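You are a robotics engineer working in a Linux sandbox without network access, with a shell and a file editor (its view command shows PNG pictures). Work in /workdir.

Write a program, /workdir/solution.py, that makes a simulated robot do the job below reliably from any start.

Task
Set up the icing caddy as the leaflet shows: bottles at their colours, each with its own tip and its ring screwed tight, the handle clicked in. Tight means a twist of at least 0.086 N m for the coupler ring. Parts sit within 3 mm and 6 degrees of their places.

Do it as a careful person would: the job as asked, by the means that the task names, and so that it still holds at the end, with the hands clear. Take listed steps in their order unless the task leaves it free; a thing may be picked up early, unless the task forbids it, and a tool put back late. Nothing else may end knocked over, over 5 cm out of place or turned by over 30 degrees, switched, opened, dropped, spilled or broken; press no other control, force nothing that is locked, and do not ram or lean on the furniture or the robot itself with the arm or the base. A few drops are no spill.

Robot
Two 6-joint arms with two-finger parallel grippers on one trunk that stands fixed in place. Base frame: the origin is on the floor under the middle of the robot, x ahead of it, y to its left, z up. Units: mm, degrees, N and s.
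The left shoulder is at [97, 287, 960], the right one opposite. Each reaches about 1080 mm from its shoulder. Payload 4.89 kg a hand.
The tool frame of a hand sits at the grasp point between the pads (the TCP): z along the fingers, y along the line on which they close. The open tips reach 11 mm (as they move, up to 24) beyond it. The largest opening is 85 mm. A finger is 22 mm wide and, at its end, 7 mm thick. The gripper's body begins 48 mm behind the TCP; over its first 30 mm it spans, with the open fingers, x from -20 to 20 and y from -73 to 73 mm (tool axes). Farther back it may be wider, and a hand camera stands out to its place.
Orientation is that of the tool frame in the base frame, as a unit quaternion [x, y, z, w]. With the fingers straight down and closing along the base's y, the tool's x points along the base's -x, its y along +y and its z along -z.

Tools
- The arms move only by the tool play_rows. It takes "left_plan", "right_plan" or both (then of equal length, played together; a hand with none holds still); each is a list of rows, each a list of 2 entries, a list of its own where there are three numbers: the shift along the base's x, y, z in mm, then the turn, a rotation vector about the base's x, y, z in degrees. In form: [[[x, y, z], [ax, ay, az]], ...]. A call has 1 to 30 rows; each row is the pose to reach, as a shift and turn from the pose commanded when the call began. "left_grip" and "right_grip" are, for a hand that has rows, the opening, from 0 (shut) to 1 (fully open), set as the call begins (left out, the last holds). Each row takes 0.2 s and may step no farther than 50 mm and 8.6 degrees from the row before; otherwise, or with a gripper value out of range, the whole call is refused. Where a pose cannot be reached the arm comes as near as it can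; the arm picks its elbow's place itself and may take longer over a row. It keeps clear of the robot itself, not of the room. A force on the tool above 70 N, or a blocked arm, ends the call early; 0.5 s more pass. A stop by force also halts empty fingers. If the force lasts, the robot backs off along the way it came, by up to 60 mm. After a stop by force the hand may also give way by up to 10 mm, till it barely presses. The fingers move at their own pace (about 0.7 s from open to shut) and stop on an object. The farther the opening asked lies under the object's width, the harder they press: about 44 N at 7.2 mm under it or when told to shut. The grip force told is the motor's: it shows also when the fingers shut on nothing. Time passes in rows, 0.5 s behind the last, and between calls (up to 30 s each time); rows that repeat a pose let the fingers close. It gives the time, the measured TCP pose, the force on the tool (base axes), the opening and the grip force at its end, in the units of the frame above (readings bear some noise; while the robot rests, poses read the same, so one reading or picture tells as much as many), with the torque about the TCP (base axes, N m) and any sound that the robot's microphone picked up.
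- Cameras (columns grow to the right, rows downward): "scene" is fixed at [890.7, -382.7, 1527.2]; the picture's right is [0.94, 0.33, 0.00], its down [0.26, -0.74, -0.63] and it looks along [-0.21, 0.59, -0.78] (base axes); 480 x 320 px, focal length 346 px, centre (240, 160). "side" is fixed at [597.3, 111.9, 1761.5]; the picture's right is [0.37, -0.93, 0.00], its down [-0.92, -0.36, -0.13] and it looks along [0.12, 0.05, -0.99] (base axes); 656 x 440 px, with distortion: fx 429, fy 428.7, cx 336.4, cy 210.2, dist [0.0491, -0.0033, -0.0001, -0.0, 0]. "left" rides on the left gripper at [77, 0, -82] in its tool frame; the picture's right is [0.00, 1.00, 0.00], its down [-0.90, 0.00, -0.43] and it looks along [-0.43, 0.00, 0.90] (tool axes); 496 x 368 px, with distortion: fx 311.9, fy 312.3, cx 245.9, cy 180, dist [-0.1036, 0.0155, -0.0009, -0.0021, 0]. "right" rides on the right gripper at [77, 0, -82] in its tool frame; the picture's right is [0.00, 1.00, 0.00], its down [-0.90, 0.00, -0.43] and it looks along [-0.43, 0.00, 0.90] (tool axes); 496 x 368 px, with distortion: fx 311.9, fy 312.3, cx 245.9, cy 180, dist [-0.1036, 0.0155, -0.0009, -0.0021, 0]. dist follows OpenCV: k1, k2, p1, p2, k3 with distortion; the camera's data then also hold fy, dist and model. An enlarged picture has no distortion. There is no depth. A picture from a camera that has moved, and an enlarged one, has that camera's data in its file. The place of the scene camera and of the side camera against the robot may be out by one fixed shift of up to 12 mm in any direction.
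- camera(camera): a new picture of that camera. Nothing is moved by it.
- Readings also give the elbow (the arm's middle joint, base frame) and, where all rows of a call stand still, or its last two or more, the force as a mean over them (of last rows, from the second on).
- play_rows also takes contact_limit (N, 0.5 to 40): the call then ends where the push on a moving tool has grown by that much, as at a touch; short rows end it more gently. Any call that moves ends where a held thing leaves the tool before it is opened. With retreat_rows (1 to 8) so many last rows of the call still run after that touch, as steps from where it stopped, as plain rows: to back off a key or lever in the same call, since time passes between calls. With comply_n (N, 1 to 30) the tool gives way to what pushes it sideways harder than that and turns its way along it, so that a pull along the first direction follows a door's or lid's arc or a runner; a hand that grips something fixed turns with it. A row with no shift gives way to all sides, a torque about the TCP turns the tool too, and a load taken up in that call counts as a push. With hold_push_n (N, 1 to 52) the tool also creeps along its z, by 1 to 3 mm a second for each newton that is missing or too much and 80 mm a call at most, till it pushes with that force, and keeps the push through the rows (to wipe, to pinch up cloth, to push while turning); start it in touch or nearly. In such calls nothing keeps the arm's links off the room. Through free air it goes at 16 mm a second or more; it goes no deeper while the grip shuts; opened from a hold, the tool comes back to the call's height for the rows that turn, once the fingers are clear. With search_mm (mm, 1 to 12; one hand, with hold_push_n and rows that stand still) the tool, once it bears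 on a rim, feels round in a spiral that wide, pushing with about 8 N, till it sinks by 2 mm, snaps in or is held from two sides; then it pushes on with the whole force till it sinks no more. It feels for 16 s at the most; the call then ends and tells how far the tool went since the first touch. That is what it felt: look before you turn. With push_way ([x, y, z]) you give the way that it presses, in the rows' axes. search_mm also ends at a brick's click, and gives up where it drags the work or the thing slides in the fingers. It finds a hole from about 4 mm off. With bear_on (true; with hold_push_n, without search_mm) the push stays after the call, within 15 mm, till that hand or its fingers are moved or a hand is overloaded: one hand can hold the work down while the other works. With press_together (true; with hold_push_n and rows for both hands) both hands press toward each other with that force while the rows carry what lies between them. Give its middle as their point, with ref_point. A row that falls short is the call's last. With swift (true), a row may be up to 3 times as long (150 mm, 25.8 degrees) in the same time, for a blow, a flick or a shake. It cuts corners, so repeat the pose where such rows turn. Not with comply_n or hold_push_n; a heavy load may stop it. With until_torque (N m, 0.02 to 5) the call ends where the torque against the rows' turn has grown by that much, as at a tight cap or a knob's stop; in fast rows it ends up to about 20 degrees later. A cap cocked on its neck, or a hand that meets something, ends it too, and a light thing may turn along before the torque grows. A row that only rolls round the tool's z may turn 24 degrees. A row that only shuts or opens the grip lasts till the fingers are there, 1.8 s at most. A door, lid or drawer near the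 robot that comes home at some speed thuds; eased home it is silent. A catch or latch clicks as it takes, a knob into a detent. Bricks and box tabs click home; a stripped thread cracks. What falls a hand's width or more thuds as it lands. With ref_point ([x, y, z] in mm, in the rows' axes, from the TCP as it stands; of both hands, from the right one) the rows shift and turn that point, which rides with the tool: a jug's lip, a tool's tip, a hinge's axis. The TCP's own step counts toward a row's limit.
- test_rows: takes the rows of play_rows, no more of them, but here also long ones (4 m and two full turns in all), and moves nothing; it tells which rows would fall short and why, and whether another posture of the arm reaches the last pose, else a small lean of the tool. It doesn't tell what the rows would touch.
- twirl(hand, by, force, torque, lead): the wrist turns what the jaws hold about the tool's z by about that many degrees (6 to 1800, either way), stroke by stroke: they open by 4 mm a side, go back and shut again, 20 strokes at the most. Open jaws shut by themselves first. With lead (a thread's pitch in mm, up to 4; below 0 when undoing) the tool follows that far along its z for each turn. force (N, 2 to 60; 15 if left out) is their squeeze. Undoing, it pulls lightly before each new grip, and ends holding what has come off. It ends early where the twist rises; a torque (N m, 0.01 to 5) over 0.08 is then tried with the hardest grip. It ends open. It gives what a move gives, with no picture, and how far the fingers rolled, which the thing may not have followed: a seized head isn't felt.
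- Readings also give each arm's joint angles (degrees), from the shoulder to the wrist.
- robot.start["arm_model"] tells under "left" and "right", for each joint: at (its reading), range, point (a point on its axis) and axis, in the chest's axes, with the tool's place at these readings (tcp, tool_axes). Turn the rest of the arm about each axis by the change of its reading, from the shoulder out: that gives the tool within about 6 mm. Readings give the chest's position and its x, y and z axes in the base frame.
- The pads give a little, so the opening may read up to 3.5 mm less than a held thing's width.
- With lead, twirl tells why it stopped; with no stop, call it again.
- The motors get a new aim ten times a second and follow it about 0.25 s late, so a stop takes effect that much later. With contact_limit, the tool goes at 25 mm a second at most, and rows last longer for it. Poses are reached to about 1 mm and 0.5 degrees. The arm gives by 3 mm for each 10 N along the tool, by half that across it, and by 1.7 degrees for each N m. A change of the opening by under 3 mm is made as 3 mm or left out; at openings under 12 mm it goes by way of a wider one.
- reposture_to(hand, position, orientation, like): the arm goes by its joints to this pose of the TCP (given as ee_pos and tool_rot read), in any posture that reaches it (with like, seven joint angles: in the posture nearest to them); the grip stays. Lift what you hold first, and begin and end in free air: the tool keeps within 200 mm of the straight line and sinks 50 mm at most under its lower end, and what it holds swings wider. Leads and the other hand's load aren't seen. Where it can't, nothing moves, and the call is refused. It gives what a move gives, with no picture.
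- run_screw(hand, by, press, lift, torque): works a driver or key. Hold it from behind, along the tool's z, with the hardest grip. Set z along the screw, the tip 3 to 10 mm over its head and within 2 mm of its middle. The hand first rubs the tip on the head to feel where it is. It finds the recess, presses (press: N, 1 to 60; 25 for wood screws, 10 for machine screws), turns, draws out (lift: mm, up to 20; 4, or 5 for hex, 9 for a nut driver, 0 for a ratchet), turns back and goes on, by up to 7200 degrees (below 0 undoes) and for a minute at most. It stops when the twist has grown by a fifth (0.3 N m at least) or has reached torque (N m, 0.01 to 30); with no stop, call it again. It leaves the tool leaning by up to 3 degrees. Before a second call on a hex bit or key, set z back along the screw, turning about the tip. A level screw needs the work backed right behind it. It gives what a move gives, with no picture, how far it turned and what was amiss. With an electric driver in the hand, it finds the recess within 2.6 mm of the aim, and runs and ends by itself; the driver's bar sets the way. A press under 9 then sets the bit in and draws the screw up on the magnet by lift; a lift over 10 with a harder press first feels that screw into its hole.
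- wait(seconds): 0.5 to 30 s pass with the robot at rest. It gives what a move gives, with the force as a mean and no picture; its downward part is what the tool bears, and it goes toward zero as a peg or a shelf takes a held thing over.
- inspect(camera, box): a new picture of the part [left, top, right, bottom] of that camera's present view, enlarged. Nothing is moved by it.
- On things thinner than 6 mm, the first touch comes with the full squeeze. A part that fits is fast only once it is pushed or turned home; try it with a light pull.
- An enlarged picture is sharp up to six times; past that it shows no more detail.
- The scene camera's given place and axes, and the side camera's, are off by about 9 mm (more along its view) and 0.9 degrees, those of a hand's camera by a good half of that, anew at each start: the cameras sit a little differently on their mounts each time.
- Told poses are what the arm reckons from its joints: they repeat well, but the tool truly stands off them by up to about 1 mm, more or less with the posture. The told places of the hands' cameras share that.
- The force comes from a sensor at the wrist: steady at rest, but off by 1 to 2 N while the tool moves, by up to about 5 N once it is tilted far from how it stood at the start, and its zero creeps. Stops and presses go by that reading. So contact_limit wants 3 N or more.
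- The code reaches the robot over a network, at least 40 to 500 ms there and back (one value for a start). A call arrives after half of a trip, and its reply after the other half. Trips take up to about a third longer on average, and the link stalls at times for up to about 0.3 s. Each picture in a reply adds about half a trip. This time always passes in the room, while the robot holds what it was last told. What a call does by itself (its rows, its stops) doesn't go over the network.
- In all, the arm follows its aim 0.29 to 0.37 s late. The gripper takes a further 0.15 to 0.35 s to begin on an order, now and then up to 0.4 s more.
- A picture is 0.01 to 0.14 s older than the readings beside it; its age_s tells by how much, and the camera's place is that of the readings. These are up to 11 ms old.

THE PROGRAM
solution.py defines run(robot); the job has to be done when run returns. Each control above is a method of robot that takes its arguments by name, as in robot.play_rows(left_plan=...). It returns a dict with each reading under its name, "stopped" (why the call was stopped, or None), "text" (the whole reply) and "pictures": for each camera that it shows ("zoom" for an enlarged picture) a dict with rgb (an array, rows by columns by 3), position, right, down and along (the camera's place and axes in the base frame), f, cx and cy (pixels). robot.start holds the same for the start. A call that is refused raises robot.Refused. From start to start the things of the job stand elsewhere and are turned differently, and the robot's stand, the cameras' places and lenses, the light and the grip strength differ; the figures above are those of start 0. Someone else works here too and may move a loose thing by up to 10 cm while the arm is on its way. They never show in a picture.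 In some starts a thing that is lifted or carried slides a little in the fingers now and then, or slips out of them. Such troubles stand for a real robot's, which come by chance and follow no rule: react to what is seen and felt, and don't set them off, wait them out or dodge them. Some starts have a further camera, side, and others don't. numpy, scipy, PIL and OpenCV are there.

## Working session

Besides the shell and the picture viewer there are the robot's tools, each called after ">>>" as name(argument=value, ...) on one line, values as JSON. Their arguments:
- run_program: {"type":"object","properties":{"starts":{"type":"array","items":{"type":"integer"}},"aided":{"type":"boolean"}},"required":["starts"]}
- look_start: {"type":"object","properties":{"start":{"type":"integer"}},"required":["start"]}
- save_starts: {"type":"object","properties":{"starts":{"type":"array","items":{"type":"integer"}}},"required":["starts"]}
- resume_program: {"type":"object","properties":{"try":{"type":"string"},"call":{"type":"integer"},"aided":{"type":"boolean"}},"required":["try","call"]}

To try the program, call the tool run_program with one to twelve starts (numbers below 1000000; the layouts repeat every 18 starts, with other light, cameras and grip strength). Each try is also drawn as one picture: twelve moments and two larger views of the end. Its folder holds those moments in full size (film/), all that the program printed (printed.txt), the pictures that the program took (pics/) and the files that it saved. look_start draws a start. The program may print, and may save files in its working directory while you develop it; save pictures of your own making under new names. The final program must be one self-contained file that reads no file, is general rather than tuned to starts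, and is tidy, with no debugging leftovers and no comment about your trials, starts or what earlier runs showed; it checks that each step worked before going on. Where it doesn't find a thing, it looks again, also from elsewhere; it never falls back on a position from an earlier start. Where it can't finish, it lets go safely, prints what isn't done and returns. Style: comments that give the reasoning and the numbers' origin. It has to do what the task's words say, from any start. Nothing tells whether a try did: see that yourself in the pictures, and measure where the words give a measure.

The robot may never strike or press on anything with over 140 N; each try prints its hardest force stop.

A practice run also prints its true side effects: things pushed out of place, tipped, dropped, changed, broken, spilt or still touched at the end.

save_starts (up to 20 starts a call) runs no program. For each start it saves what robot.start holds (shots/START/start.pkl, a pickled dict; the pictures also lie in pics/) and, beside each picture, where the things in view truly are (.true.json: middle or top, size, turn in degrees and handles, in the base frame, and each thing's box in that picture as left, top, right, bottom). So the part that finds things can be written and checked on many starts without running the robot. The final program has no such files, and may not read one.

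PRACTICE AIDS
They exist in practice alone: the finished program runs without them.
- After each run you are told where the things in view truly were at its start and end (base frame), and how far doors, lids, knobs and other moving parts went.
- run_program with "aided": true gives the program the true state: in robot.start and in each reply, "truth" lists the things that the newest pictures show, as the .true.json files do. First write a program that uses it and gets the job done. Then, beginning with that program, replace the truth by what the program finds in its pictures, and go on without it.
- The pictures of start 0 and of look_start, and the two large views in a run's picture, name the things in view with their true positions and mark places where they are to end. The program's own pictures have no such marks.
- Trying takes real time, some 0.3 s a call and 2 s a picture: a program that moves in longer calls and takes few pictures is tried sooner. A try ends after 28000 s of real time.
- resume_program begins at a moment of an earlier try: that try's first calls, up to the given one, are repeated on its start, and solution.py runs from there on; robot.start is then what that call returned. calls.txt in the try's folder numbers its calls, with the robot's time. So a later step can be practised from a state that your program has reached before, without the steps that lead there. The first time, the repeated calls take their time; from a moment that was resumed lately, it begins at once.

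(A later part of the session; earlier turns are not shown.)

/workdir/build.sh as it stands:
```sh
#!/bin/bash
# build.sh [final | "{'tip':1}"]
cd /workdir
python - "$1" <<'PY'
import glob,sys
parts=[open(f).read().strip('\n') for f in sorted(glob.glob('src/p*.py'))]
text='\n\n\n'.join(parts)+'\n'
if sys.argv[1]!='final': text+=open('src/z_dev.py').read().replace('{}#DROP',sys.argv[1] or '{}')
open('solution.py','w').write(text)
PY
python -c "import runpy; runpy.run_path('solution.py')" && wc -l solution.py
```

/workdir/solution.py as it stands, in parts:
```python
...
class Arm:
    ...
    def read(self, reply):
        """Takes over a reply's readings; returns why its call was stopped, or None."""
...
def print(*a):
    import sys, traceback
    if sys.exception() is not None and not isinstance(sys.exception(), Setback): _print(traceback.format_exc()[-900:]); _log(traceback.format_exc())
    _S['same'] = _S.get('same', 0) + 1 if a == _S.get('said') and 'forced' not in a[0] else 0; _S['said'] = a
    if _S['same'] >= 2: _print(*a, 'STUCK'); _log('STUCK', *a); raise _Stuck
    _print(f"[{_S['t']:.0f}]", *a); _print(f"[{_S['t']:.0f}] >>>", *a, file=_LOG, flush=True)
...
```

```bash
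cd /workdir && cp -r src src_ctx8b && grep -l 'leant\|hardest press' runs/03[1-5]*/{log,printed}.txt runs/03[1-5]*/calls.txt 2>/dev/null; cat src/p3_find.py; ./build.sh final; python - <<'EOF'
import ast,re,collections
s=open('/workdir/solution.py').read(); t=ast.parse(s)
defs=set()
for n in ast.walk(t):
    if isinstance(n,(ast.FunctionDef,ast.ClassDef)): defs.add(n.name)
    if isinstance(n,ast.Name) and isinstance(n.ctx,ast.Store): defs.add(n.id)
    if isinstance(n,ast.Attribute) and isinstance(n.ctx,ast.Store): defs.add(n.attr)
    if isinstance(n,ast.alias): defs.add(n.asname or n.name)
used=collections.Counter([n.id for n in ast.walk(t) if isinstance(n,ast.Name) and isinstance(n.ctx,ast.Load)]+[n.attr for n in ast.walk(t) if isinstance(n,ast.Attribute) and isinstance(n.ctx,ast.Load)])
print('unused:',[d for d in defs if not used[d]])
for f in ast.walk(t):
    if isinstance(f,ast.FunctionDef):
        loads={n.id for n in ast.walk(f) if isinstance(n,ast.Name) and isinstance(n.ctx,ast.Load)}
        un=[n.id for n in ast.walk(f) if isinstance(n,ast.Name) and isinstance(n.ctx,ast.Store) and n.id not in loads and n.id!='_']+[a.arg for a in f.args.args if a.arg not in loads and a.arg!='self']
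        if un: print(f.name,un)
EOF
```

```text
# ---------------------------------------------------------------------------------------------
# Finding things: a rough search by colour over the whole bench, then a check by their edges
# ---------------------------------------------------------------------------------------------

def headings(pose, step, period=360):
    """The pose turned about the vertical in steps; a symmetric thing repeats after `period`."""
    return [turn(Z, angle) @ pose for angle in np.arange(0, period, step)]


def outline(half_x, half_y, z):
    return np.vstack([points for points, _ in rectangle(z * Z, half_x * X, half_y * Y, 25)])


class Kind:
    """A kind of thing: its shape, the poses it rests in, and colours at points on and round it.

    `spots` serve in wide views; `skin` holds the thing's own colours alone, for close ones.
    """

    def __init__(self, name, shape, stances, spots, skin=None):
        self.name, self.shape, self.stances = name, shape, stances
        self.spots, self.skin = spots, skin or spots


def bottle_kind(colour):
    body, neck = lattice((-17, 17), (-17, 17), (8, 32, 56)), [(0, 0, 76), (0, 0, 88)]
    return Kind(colour + " bottle", BOTTLE, headings(np.eye(4), 15, 90) + headings(LYING[BOTTLE], 15),
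                [(colour, body), ("colourless", neck)])


def ring_kinds(colour):
    """The rings are all alike; each is named after the bottle that it will go on."""
    flat = [("white", circle(17 * Z, 13, 8)[0]), ("not white", circle(8 * Z, 28, 12)[0])]
    flipped = [("white", circle(0 * Z, 15, 8)[0]), flat[1]]
    on_edge = [("white", lattice((-15, -7), (-7, 7), (3, 14))),
               ("not white", np.r_[lattice((0,), (-28, 28), (0, 17)), lattice((0,), (-12, 12), (-20, 37))])]
    return [Kind(colour + " ring", RING, stances, spots, spots[:1]) for stances, spots in
            (([np.eye(4)], flat), ([RING_FLIPPED], flipped), (headings(LYING[RING], 15), on_edge))]


def tip_kind(finish):
    """Its skin is sampled all over, so that a highlight along it doesn't decide its colour."""
    shape, inside = TIPS[finish], lattice((-4, 4), (-4, 4), (4, 12, 20))
    skin = np.vstack([circle(z * Z, radius, 3)[0] for z, radius in ((4, 7), (10, 6.5), (16, 6), (22, 4.3))])
    return Kind(finish + " tip", shape, [np.eye(4)] + headings(LYING[shape], 15),
                [("busy", inside), (finish, inside), ("calm", circle(15 * Z, 34, 20)[0])], [(finish, skin)])


KINDS = [
    Kind("caddy", CADDY, headings(np.eye(4), 4),
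         [(colour, lattice((x - 12, x, x + 12), (LABEL_Y,), (CADDY_TOP,))) for colour, x in POCKET_X.items()]
         + [("wood", lattice((-122, -100, 100, 122), (-32, 32), (CADDY_TOP,)))]),
    Kind("leaflet", LEAFLET, headings(LEAFLET_STANCE, 3),
         [("white", np.r_[lattice(range(-200, 201, 50), (-143,), (0,)),
                          lattice((-203, 203), (-110, -70), (0,))]),
          ("not white", lattice(range(-200, 201, 50), (-162,), (8,))),
          ("not white", lattice((-228, 228), (-140, -110), (0,)))]),
    Kind("rest", REST, headings(np.eye(4), 3, 180),
         [("white", outline(128, 18, 33)), ("not white", outline(150, 46, 33))]),
    Kind("rack", RACK, headings(np.eye(4), 5, 180),
         [("white", outline(68, 17, RACK_TOP)), ("not white", outline(84, 33, RACK_TOP))]),
    *map(bottle_kind, POCKET_X),
    *itertools.chain(*map(ring_kinds, POCKET_X)),
    *map(tip_kind, ("black", "gold", "silver"))]


def kinds(name):
    return [kind for kind in KINDS if kind.name == name]


def colour_agreement(spots, thing, views, others):
    """The product, over the spots' colours, of how well the thing's points show them."""
    score = 1.0
    for name, points in spots:
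        points, total, count = carry(thing.pose, points), 0.0, 1e-6
        for view in views:
            pixels = view.project(points)
            shown = view.shows(pixels) & ~hidden(points, view.pose[:3, 3], others)
            total, count = total + sample(view.looks(name), pixels[shown]).sum(), count + shown.sum()
        score *= total / count
    return score


class Overview:
    """Wide views, laid over a level grid: how each cell looks at a given height."""
    CELL = 4.0  # three or four pixels of a wide view, and a fifth of the smallest part's width

    def __init__(self, views, low, high):
        self.views, self.low = views, np.array(low, float)
        self.cells = np.stack(np.meshgrid(*[np.arange(a, b, self.CELL) for a, b in zip(low, high)],
                                          indexing="ij"), -1)
        self.pixels, self.layers = {}, {}

    def without(self, things, edges_of=()):
        other = copy.copy(self)
        other.views, other.layers = [view.without(things, edges_of) for view in self.views], {}
        return other

    def points(self, height):
        return np.dstack([self.cells, np.full(self.cells.shape[:2], height)])

    def layer(self, name, height):
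        """How much each cell at that height looks like the named colour, over all views of it."""
        level = int(round(height / self.CELL))
        if level not in self.pixels:
            points = self.points(level * self.CELL)
            self.pixels[level] = [view.project(points).astype("f4") for view in self.views]
        if (name, level) not in self.layers:
            total, count = 0.0, 0.3  # the 0.3 makes several views that agree count for more than one
            for view, pixels in zip(self.views, self.pixels[level]):
                shown = view.shows(pixels)
                total, count = total + sample(view.looks(name), pixels) * shown, count + shown
            self.layers[name, level] = (total / count).astype("f4")
        return self.layers[name, level]

    def colour_score(self, kind, stance):
        """For each cell, how well the colours agree with the kind resting there in that stance."""
        score = 1.0
        for name, points in kind.spots:
            moved = (np.roll(self.layer(name, z), (-round(x / self.CELL), -round(y / self.CELL)), (0, 1))
                     for x, y, z in carry(stance, points))
            score = score * sum(moved) / len(points)
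        return score

    def blobs(self, colours, width, heights):
        """For each cell and height, how well a cube of that width round it shows all the colours."""
        size = (round(width / self.CELL),) * 2 + (round(width / np.diff(heights)[0]),)
        stacks = [np.dstack([self.layer(name, z) for z in heights]) for name in colours]
        return np.prod([ndimage.uniform_filter(stack, size, mode="constant") for stack in stacks], 0)

    def candidates(self, kind, level, allowed=True):
        """Places where the kind may rest at that level, best first: (colour score, likely poses)."""
        stances = [shift(0, 0, level) @ stance for stance in kind.stances]
        scores = np.array([self.colour_score(kind, stance) for stance in stances])
        best = scores.max(0) * allowed
        peaks = np.argwhere((best == ndimage.maximum_filter(best, 5)) & (best > 0.05))
        return [(best[i, j], [shift(*self.cells[i, j], 0) @ stance for k, stance in enumerate(stances)
                              if k == 0 or scores[k, i, j] > 0.6 * best[i, j]])
                for i, j in sorted(peaks, key=lambda peak: -best[tuple(peak)])]


def best_first(found):
    """Sorts (score, thing) entries."""
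    return sorted(found, key=lambda entry: -entry[0])


def nearest_views(views, point, count=5):
    showing = [view for view in views if view.shows(view.project(point))]
    return sorted(showing, key=lambda view: -view.pixels_per_mm(point))[:count]


def buried(thing, others):
    """Whether the thing would stand partly inside another."""
    points = carry(thing.pose, thing.shape.edges(1000 * X)[0])
    return any(np.mean(other.distance(points, 0) < -2) > 0.1 for other in others if other.shape is not CADDY)


def taken(thing, others):
    """Whether a known thing of its size is at that place already."""
    return any(np.linalg.norm(thing.middle - other.middle) < 15 for other in others
               if other.shape is thing.shape or {other.shape, thing.shape} <= set(TIPS.values()))


def slid(thing, views, others, span, step, upwards=0):
    """The thing where its edges match best within `span` mm (and `upwards`), and that match."""
    offsets = lattice(*[np.arange(-reach, reach + 0.1, step) for reach in (span, span, upwards)])
    scores = matches(thing, views, others, offsets, slack=0.6 * step)
    return scores.max(), thing.at(shift(offsets[scores.argmax()]) @ thing.pose)


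def settle(kind, poses, views, others, span=10, tries=1):
    """The kind's best edge fit near the given resting poses, and its score."""
    things = [Thing(kind.name, kind.shape, pose) for pose in poses]
    size, fits = kind.shape.box.half.max(), [(0.0, things[0])]
    views = nearest_views(views, things[0].middle) if size < 80 else views
    rough = best_first([slid(thing, views, others, span, 2) for thing in things if views])
    for _, thing in rough[:tries]:
        thing = fit(slid(thing, views, others, 6, 1)[1], views, SWIVEL, others, reach=1.5 + 0.04 * size)
        if not buried(thing, others):
            fits.append((match(thing, views, others), thing))
    return best_first(fits)[0]


def tumble(kind, point, views, others):
    """The kind's best fits, with their scores, near the point and turned any way at all."""
    step, rolls = (6, (0, 22, 45, 68)) if kind.shape is BOTTLE else (4, (0,))
    things = [Thing(kind.name, kind.shape, shift(point) @ turn(Z, yaw) @ turn(Y, tilt) @ turn(Z, roll)
                    @ shift(-kind.shape.box.centre))
              for tilt in range(0, 181, 15) for roll in rolls
              for yaw in np.linspace(0, 360, int(24 * np.sin(np.radians(tilt))) + 1, endpoint=False)]
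    rough = best_first([slid(thing, views, others, 4 * step, step, 4 * step) for thing in things])
    fits = [fit(slid(thing, views, others, step, step / 3, step)[1], views, ANY_WAY, others, reach=step)
            for _, thing in rough[:24]]
    fits = [fit(thing, views, ANY_WAY, others, reach=2) for thing in fits]
    return [(close_score(kind, thing, views, others), thing) for thing in fits
            if not taken(thing, others) and not buried(thing, others)]


def close_score(kind, thing, views, others):
    """From near by, the edges and the thing's own colours are enough, whatever lies round it."""
    return match(thing, views, others) * np.sqrt(colour_agreement(kind.skin, thing, views, others))


def mistaken(thing, views, others):
    """Whether a tip of another kind fits there better; in some light, black and silver look alike."""
    def score(kind):
        rival = fit(Thing(kind.name, kind.shape, thing.pose), views, ANY_WAY, others, reach=2)
        return close_score(kind, rival, views, others)
    tips = [kind for kind in KINDS if kind.shape in TIPS.values()]
    return thing.shape in TIPS.values() and max(tips, key=score).name != thing.name


def depth_inside(covered):
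    """For each cell of the grid, how many mm it lies inside the covered area; below 0 outside it."""
    if not covered.any():
        return np.full(covered.shape, -400.0)
    cells = ndimage.distance_transform_edt(covered) - ndimage.distance_transform_edt(~covered)
    return cells * Overview.CELL


class Clutter:
    """Light or coloured things of unknown shape on the bench, such as the neighbouring job's.

    Only their ground plan is known, so they count as rising steeply from their outline, 3 mm for
    each mm, to as high as the leaflet, the tallest thing on the bench.
    """
    name = "clutter"

    def __init__(self, overview, level):
        covered = np.pad(overview.layer("clutter", level) > 0.55, 20, "edge")
        covered = ndimage.binary_fill_holes(ndimage.binary_closing(covered, iterations=3))
        covered = ndimage.binary_opening(covered, np.ones((12, 12)))  # drops what is ring-sized
        # Grey pieces of them pass for bench, so bays in the outline count too, up to 140 mm wide.
        self.inside = depth_inside(depth_inside(covered) > -70)[20:-20, 20:-20] - 70
        self.low, self.level = overview.low, level

    def depth(self, points):
        """How far inside the outline the points lie, seen from above."""
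        cells = (points[..., :2] - self.low) / Overview.CELL
        return ndimage.map_coordinates(self.inside, np.moveaxis(cells, -1, 0), order=1, mode="nearest")

    def distance(self, points, exact_within=None):
        depth, height = self.depth(points), points[..., 2] - self.level
        return np.maximum.reduce([-depth, (height - 15 - 3 * depth) / np.hypot(1, 3), height - 270])


def apart(found):
    """The (score, thing) entries, best first, less those at the place of a better one."""
    found = best_first(found)
    return [(score, thing) for k, (score, thing) in enumerate(found)
            if all(np.linalg.norm(thing.middle - better.middle) > 15 for _, better in found[:k])]


def find(kind, views, overview, level, others, allowed, count=1):
    """The likeliest things of that kind, best first, each with a score from edges and colours."""
    seeds = overview.candidates(kind, level, allowed)[:count + 3]
    fits = [settle(kind, poses, views, others, tries=3)
            for colour, poses in seeds if colour > 0.4 * seeds[0][0]]
    for rack in others:
        if rack.shape is RACK and kind.shape in TIPS.values():  # tips may stand anywhere on it
            fits += [settle(kind, [rack.pose @ shift(x, 0, RACK_TOP)], views, others, span=26)
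                     for x in (-50, 0, 50)]
    small = [other for other in others if other.shape.box.half.max() < 20]
    return apart([(edges * np.sqrt(colour_agreement(kind.spots, thing, views, others)), thing)
                  for edges, thing in fits
                  if all(np.linalg.norm(thing.middle - other.middle) > 15 for other in small)])
2089 solution.py
unused: ['_', 'run']
edges ['eye']
distance ['exact_within']
```

```bash
cd /workdir && wc -l solution.py && python -c "import ast;ast.parse(open('solution.py').read());print('ok')" && grep -n "open(\|truth\|z_dev\|pickle" solution.py | head; ls
```

```text
2089 solution.py
ok
build.sh
data
dev.py
dm.py
dv.py
ed.py
lib0.py
log.txt
marg.py
mkclose.py
mv.py
pics
runs
shots
slips.py
sol_023.py
solution.py
src
src_ctx3
src_ctx4
src_ctx5
src_ctx6
src_ctx7
src_ctx8
src_ctx8b
st.py
start0
t_any.py
t_any2.py
t_cal.py
t_cases.py
t_close.py
t_clut.py
t_col.py
t_far.py
t_find.py
t_find2.py
t_h0.py
t_h1.py
t_h2.py
t_h3.py
t_h4.py
t_h5.py
t_h6.py
t_hand.py
t_hcases.py
t_ident.py
t_ident2.py
t_ident3.py
t_ident4.py
t_ident5.py
t_ident6.py
t_ident7.py
t_kin.py
t_lean.py
t_lean2.py
t_lean3.py
t_m.py
t_mem.py
t_plan.py
t_refit.py
t_refit2.py
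t_seat.py
t_show.py
t_stand.py
t_stray.py
t_sv.py
t_tune1.py
t_tune2.py
t_tune3.py
t_tune4.py
t_vis.py
t_wide.py
t_x.py
tips.py
tools_montage.py
tune.py
v
```

>>> run_program(starts=[420,421,422,423,424,425])

```text
start 420: the program ran to its end; ended at 1116 s after 519 calls; force stops 0; side effects: none; picture: runs/036_start420/film.png
truly, at the start (base frame, mm): pink icing bottle middle [708.0, 430.0, 785.0], turned 87.0 degrees; silver icing tip middle [856.0, 25.0, 767.0], turned -90.0 degrees; green icing bottle middle [743.0, 333.0, 785.0], turned -173.0 degrees; gold icing tip middle [800.0, -60.0, 757.0], turned 78.0 degrees; blue icing bottle middle [785.0, 439.0, 785.0], turned -25.0 degrees; black icing tip middle [759.0, 173.0, 757.0], turned 85.0 degrees; coupler ring middle [701.0, 177.0, 748.0], turned -42.0 degrees; coupler ring middle [712.0, 41.0, 748.0], turned -125.0 degrees; coupler ring middle [742.0, -55.0, 748.0], turned 136.0 degrees; caddy handle middle [799.0, 532.0, 819.0], turned -2.0 degrees; glass storage jar middle [419.0, 711.0, 1030.0], turned 9.0 degrees; golden syrup bottle middle [278.0, 683.0, 1031.0], turned -1.0 degrees; tape spool middle [808.0, -322.0, 825.0], turned 155.0 degrees; empty core middle [808.0, -322.0, 824.0], turned 108.0 degrees; handle rest middle [799.0, 532.0, 757.0], turned -92.0 degrees
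truly, at the end (base frame, mm): pink icing bottle middle [836.0, 316.0, 797.0], turned 90.0 degrees; silver icing tip middle [836.0, 316.0, 851.0], turned -60.0 degrees; green icing bottle middle [835.0, 250.0, 797.0], turned 90.0 degrees; gold icing tip middle [835.0, 250.0, 851.0], turned 33.0 degrees; blue icing bottle middle [835.0, 184.0, 797.0], turned 1.0 degrees; black icing tip middle [835.0, 184.0, 851.0], turned 85.0 degrees; coupler ring middle [835.0, 184.0, 830.0], turned -76.0 degrees; coupler ring middle [836.0, 316.0, 830.0], turned -146.0 degrees; coupler ring middle [835.0, 250.0, 830.0], turned 113.0 degrees; caddy handle middle [836.0, 250.0, 836.0], turned -90.0 degrees; glass storage jar middle [419.0, 711.0, 1030.0], turned 9.0 degrees; golden syrup bottle middle [278.0, 683.0, 1031.0], turned -1.0 degrees
The ring on the blue bottle is tight, at 0.18 N m.
The ring on the pink bottle is tight, at 0.21 N m.
The ring on the green bottle is tight, at 0.18 N m.
The caddy is set up.

start 421: the program ran to its end; ended at 1075 s after 519 calls; force stops 0; side effects: none; picture: runs/036_start421/film.png
truly, at the start (base frame, mm): pink icing bottle middle [877.0, 382.0, 785.0], turned -85.0 degrees; silver icing tip middle [957.0, -34.0, 767.0], turned -121.0 degrees; green icing bottle middle [736.0, 383.0, 785.0], turned 140.0 degrees; gold icing tip middle [773.0, -109.0, 757.0], turned -5.0 degrees; blue icing bottle middle [991.0, 266.0, 785.0], turned -141.0 degrees; black icing tip middle [866.0, -2.0, 757.0], turned 20.0 degrees; coupler ring middle [744.0, 124.0, 748.0], turned 50.0 degrees; coupler ring middle [753.0, 59.0, 748.0], turned -69.0 degrees; coupler ring middle [718.0, -43.0, 748.0], turned -30.0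 degrees; caddy handle middle [849.0, 479.0, 819.0], turned -2.0 degrees; glass storage jar middle [469.0, 661.0, 1030.0], turned 9.0 degrees
truly, at the end (base frame, mm): pink icing bottle middle [886.0, 266.0, 797.0], turned -179.0 degrees; silver icing tip middle [886.0, 266.0, 851.0], turned -102.0 degrees; green icing bottle middle [886.0, 200.0, 797.0], turned 91.0 degrees; gold icing tip middle [886.0, 200.0, 851.0], turned -21.0 degrees; blue icing bottle middle [886.0, 134.0, 797.0], turned -179.0 degrees; black icing tip middle [886.0, 133.0, 851.0], turned 21.0 degrees; coupler ring middle [886.0, 134.0, 830.0], turned 29.0 degrees; coupler ring middle [886.0, 266.0, 830.0], turned -105.0 degrees; coupler ring middle [886.0, 200.0, 830.0], turned -68.0 degrees; caddy handle middle [886.0, 200.0, 836.0], turned -90.0 degrees; glass storage jar middle [469.0, 661.0, 1030.0], turned 9.0 degrees
The ring on the blue bottle is tight, at 0.17 N m.
The ring on the pink bottle is tight, at 0.21 N m.
The ring on the green bottle is tight, at 0.17 N m.
The caddy is set up.

start 422: the program ran to its end; ended at 1230 s after 506 calls; force stops 0; side effects: none; picture: runs/036_start422/film.png
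truly, at the start (base frame, mm): pink icing bottle middle [777.0, 380.0, 785.0], turned -67.0 degrees; silver icing tip middle [912.0, 55.0, 757.0], turned 97.0 degrees; green icing bottle middle [732.0, 160.0, 785.0], turned 104.0 degrees; gold icing tip middle [831.0, -134.0, 757.0], turned 42.0 degrees; blue icing bottle middle [923.0, 372.0, 785.0], turned 17.0 degrees; black icing tip middle [800.0, 23.0, 757.0], turned 3.0 degrees; coupler ring middle [657.0, 179.0, 748.0], turned 43.0 degrees; coupler ring middle [668.0, -29.0, 748.0], turned 118.0 degrees; coupler ring middle [726.0, -108.0, 748.0], turned -174.0 degrees; caddy handle middle [912.0, 486.0, 819.0], turned 2.0 degrees; glass storage jar middle [419.0, 661.0, 1030.0], turned 9.0 degrees; lid middle [419.0, 661.0, 1115.0], turned 9.0 degrees; tape spool middle [808.0, -372.0, 825.0], turned 155.0 degrees; empty core middle [808.0, -372.0, 824.0], turned 108.0 degrees
truly, at the end (base frame, mm): pink icing bottle middle [836.0, 266.0, 797.0], turned -90.0 degrees; silver icing tip middle [836.0, 266.0, 851.0], turned 94.0 degrees; green icing bottle middle [836.0, 200.0, 797.0], turned 0.0 degrees; gold icing tip middle [836.0, 200.0, 851.0], turned 103.0 degrees; blue icing bottle middle [836.0, 134.0, 797.0], turned 0.0 degrees; black icing tip middle [835.0, 134.0, 851.0], turned -40.0 degrees; coupler ring middle [836.0, 200.0, 830.0], turned 7.0 degrees; coupler ring middle [836.0, 266.0, 830.0], turned -174.0 degrees; coupler ring middle [836.0, 134.0, 830.0], turned 150.0 degrees; caddy handle middle [836.0, 200.0, 836.0], turned -90.0 degrees; lid middle [419.0, 661.0, 1115.0], turned 9.0 degrees; glass storage jar middle [419.0, 661.0, 1030.0], turned 9.0 degrees
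The ring on the blue bottle is tight, at 0.17 N m.
The ring on the pink bottle is tight, at 0.20 N m.
The ring on the green bottle is tight, at 0.16 N m.
The caddy is set up.

start 423: the program ran to its end; ended at 1398 s after 570 calls; force stops 0; side effects: none; picture: runs/036_start423/film.png
truly, at the start (base frame, mm): pink icing bottle middle [730.0, 385.0, 785.0], turned -78.0 degrees; silver icing tip middle [729.0, 119.0, 757.0], turned 16.0 degrees; green icing bottle middle [676.0, 283.0, 785.0], turned 66.0 degrees; gold icing tip middle [908.0, -99.0, 767.0], turned -23.0 degrees; blue icing bottle middle [869.0, 398.0, 785.0], turned -105.0 degrees; black icing tip middle [901.0, 23.0, 767.0], turned -83.0 degrees; coupler ring middle [690.0, -2.0, 748.0], turned 9.0 degrees; coupler ring middle [832.0, -73.0, 748.0], turned -76.0 degrees; coupler ring middle [720.0, -92.0, 748.0], turned 10.0 degrees; caddy handle middle [798.0, 471.0, 819.0], turned -1.0 degrees; handle rest middle [798.0, 471.0, 757.0], turned -91.0 degrees; glass storage jar middle [419.0, 661.0, 1030.0], turned 9.0 degrees; lid middle [419.0, 661.0, 1115.0], turned 9.0 degrees; icing caddy middle [836.0, 200.0, 760.0], turned -90.0 degrees; tape spool middle [808.0, -372.0, 825.0], turned 155.0 degrees; empty core middle [808.0, -372.0, 824.0], turned 108.0 degrees
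truly, at the end (base frame, mm): pink icing bottle middle [836.0, 266.0, 797.0], turned -180.0 degrees; silver icing tip middle [836.0, 266.0, 851.0], turned 13.0 degrees; green icing bottle middle [836.0, 199.0, 797.0], turned 1.0 degrees; gold icing tip middle [836.0, 200.0, 851.0], turned -57.0 degrees; blue icing bottle middle [836.0, 134.0, 797.0], turned -180.0 degrees; black icing tip middle [835.0, 133.0, 851.0], turned -82.0 degrees; coupler ring middle [836.0, 266.0, 830.0], turned -13.0 degrees; coupler ring middle [836.0, 199.0, 830.0], turned -80.0 degrees; coupler ring middle [836.0, 134.0, 830.0], turned -10.0 degrees; caddy handle middle [836.0, 200.0, 836.0], turned -90.0 degrees; glass storage jar middle [419.0, 661.0, 1030.0], turned 9.0 degrees; golden syrup bottle middle [278.0, 633.0, 1031.0], turned -1.0 degrees
Setback: the silver tip isn't where it was.
The ring on the blue bottle is tight, at 0.17 N m.
The ring on the pink bottle is tight, at 0.18 N m.
The ring on the green bottle is tight, at 0.18 N m.
The caddy is set up.

start 424: the program ran to its end; ended at 1090 s after 494 calls; force stops 0; side effects: none; picture: runs/036_start424/film.png
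truly, at the start (base frame, mm): pink icing bottle middle [826.0, 428.0, 785.0], turned -96.0 degrees; silver icing tip middle [799.0, -15.0, 757.0], turned 176.0 degrees; green icing bottle middle [741.0, 418.0, 785.0], turned 158.0 degrees; gold icing tip middle [938.0, -135.0, 757.0], turned 97.0 degrees; blue icing bottle middle [1023.0, 430.0, 785.0], turned -84.0 degrees; black icing tip middle [856.0, 75.0, 767.0], turned -90.0 degrees; coupler ring middle [677.0, 117.0, 748.0], turned 120.0 degrees; coupler ring middle [713.0, 43.0, 748.0], turned 136.0 degrees; coupler ring middle [773.0, 74.0, 748.0], turned 172.0 degrees; caddy handle middle [806.0, 548.0, 819.0], turned 0.0 degrees; glass storage jar middle [419.0, 711.0, 1030.0], turned 9.0 degrees; golden syrup bottle middle [278.0, 683.0, 1031.0], turned -1.0 degrees; nozzle stand middle [856.0, 25.0, 751.0], turned -90.0 degrees; tape spool middle [808.0, -322.0, 825.0], turned 155.0 degrees; empty core middle [808.0, -322.0, 824.0], turned 108.0 degrees
truly, at the end (base frame, mm): pink icing bottle middle [836.0, 316.0, 797.0], turned -90.0 degrees; silver icing tip middle [836.0, 316.0, 851.0], turned 176.0 degrees; green icing bottle middle [836.0, 250.0, 797.0], turned 91.0 degrees; gold icing tip middle [836.0, 250.0, 851.0], turned 130.0 degrees; blue icing bottle middle [836.0, 184.0, 797.0], turned -90.0 degrees; black icing tip middle [836.0, 184.0, 851.0], turned -120.0 degrees; coupler ring middle [836.0, 184.0, 830.0], turned 85.0 degrees; coupler ring middle [836.0, 316.0, 830.0], turned -171.0 degrees; coupler ring middle [836.0, 250.0, 830.0], turned 91.0 degrees; caddy handle middle [836.0, 250.0, 836.0], turned -90.0 degrees; glass storage jar middle [419.0, 711.0, 1030.0], turned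 9.0 degrees
The ring on the blue bottle is tight, at 0.16 N m.
The ring on the pink bottle is tight, at 0.20 N m.
The ring on the green bottle is tight, at 0.18 N m.
The caddy is set up.

start 425: the program ran to its end; ended at 1307 s after 532 calls; force stops 0; side effects: none; picture: runs/036_start425/film.png
truly, at the start (base frame, mm): pink icing bottle middle [818.0, 386.0, 785.0], turned -115.0 degrees; silver icing tip middle [803.0, 31.0, 757.0], turned -57.0 degrees; green icing bottle middle [671.0, 237.0, 785.0], turned -162.0 degrees; gold icing tip middle [920.0, -5.0, 757.0], turned 27.0 degrees; blue icing bottle middle [930.0, 282.0, 785.0], turned -127.0 degrees; black icing tip middle [928.0, 80.0, 757.0], turned -179.0 degrees; coupler ring middle [717.0, 82.0, 748.0], turned 2.0 degrees; coupler ring middle [727.0, -61.0, 748.0], turned -97.0 degrees; coupler ring middle [758.0, -128.0, 748.0], turned -110.0 degrees; caddy handle middle [901.0, 467.0, 819.0], turned -2.0 degrees; glass storage jar middle [419.0, 661.0, 1030.0], turned 9.0 degrees; icing caddy middle [836.0, 200.0, 760.0], turned -90.0 degrees; handle rest middle [901.0, 467.0, 757.0], turned -92.0 degrees; nozzle stand middle [856.0, -25.0, 751.0], turned -90.0 degrees
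truly, at the end (base frame, mm): pink icing bottle middle [836.0, 265.0, 797.0], turned -180.0 degrees; silver icing tip middle [835.0, 265.0, 851.0], turned -72.0 degrees; green icing bottle middle [836.0, 199.0, 797.0], turned 90.0 degrees; gold icing tip middle [836.0, 199.0, 851.0], turned 24.0 degrees; blue icing bottle middle [836.0, 134.0, 797.0], turned -90.0 degrees; black icing tip middle [835.0, 134.0, 851.0], turned 149.0 degrees; coupler ring middle [836.0, 265.0, 830.0], turned 25.0 degrees; coupler ring middle [836.0, 199.0, 830.0], turned -103.0 degrees; coupler ring middle [836.0, 134.0, 830.0], turned -114.0 degrees; caddy handle middle [836.0, 200.0, 836.0], turned -90.0 degrees; glass storage jar middle [419.0, 661.0, 1030.0], turned 9.0 degrees
The ring on the blue bottle is tight, at 0.17 N m.
The ring on the pink bottle is tight, at 0.18 N m.
The ring on the green bottle is tight, at 0.22 N m.
The caddy is set up.
```

View /workdir/runs/036_start423/film.png

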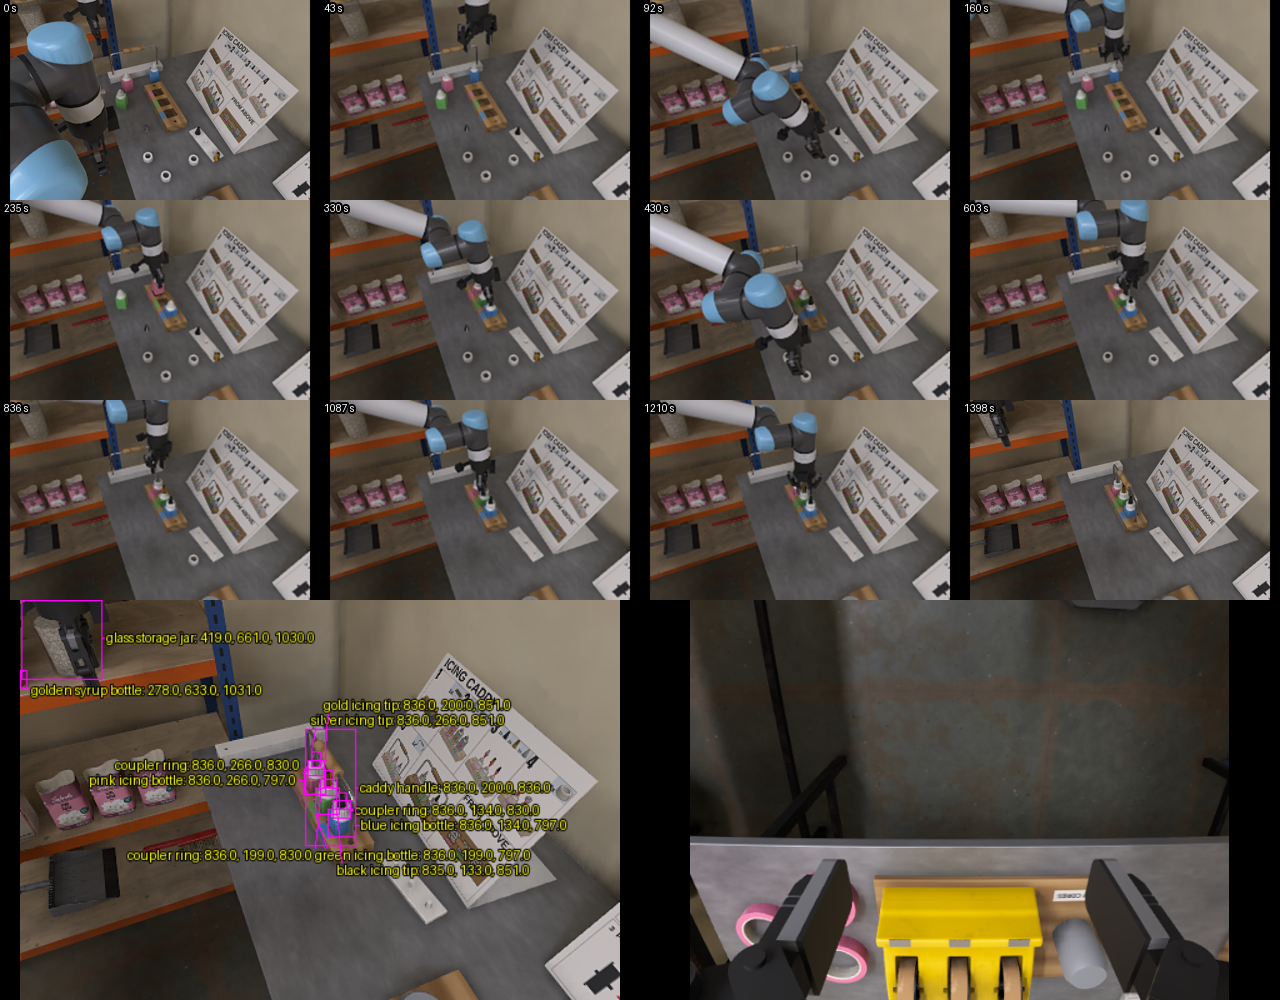

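```bash
cd /workdir && for r in runs/036_*; do echo "== $r"; cat $r/printed.txt | grep -v "is tight" | head -8; grep -ci "snap" $r/calls.txt; done; ls runs/036_start420; head -c 1200 runs/036_start420/calls.txt; echo; tail -n 12 runs/036_start420/calls.txt | cut -c1-250
```

```text
== runs/036_start420
The caddy is set up.
0
== runs/036_start421
The caddy is set up.
0
== runs/036_start422
The caddy is set up.
0
== runs/036_start423
Setback: the silver tip isn't where it was.
The caddy is set up.
0
== runs/036_start424
The caddy is set up.
0
== runs/036_start425
The caddy is set up.
0
calls.txt
film
film.png
pics
printed.txt
solution.py
1 3.9 s play_rows
2 6.0 s play_rows
3 8.6 s play_rows
4 8.8 s camera
5 12.3 s play_rows
6 12.5 s camera
7 16.0 s play_rows
8 16.2 s camera
9 18.9 s play_rows
10 19.1 s camera
11 21.8 s play_rows
12 22.0 s camera
13 24.3 s play_rows
14 24.5 s camera
15 27.2 s play_rows
16 27.5 s camera
17 34.6 s play_rows
18 34.8 s camera
19 36.3 s play_rows
20 42.5 s play_rows
21 42.7 s camera
22 71.6 s play_rows
23 71.8 s inspect
24 76.1 s play_rows
25 76.3 s inspect
26 83.6 s play_rows
27 83.8 s inspect
28 88.1 s play_rows
29 88.3 s inspect
30 97.1 s play_rows
31 97.3 s inspect
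32 102.5 s play_rows
33 102.7 s inspect
34 112.4 s play_rows
35 112.6 s inspect
36 117.2 s play_rows
37 117.5 s inspect
38 128.2 s play_rows
39 128.4 s inspect
40 132.7 s play_rows
41 132.9 s inspect
42 142.1 s play_rows
43 142.3 s inspect
44 146.6 s play_rows
45 146.8 s inspect
46 154.8 s play_rows
47 154.9 s inspect
48 156.6 s play_rows
49 160.1 s play_rows
50 161.5 s play_rows
51 163.1 s play_rows
52 165.4 s play_rows
53 168.9 s play_rows
54 169.1 s inspect
55 169.6 s inspect
56 171.2 s play_rows
57 173.1 s play_rows
58 174.5 s play_rows
59 175.7 s play_rows
60 176.9 s play_rows
61 183.1 s play_rows
62 184.7 s play_rows
508 1094.9 s play_rows
509 1096.6 s play_rows
510 1098.2 s play_rows
511 1099.8 s play_rows
512 1101.4 s play_rows
513 1103.2 s play_rows
514 1104.6 s play_rows
515 1107.0 s play_rows
516 1107.2 s inspect
517 1107.7 s inspect
518 1109.7 s play_rows
519 1116.0 s play_rows
```

```bash
cd /workdir && grep -n -i "snap\|click\|heard" solution.py | head -30
```

```text
1039:        self.heard = "heard" in reply["text"]
1891:            self.click_in(arm)
1898:    def click_in(self, arm):
1901:        Push fits take up to 45 N, so the push ends at the click or at 55 N.
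1906:                if arm.nudge(shift(0, 0, -2.5)) or arm.heard or arm.force[2] - unloaded > 55:
1915:        raise Setback("the handle didn't click in")
```

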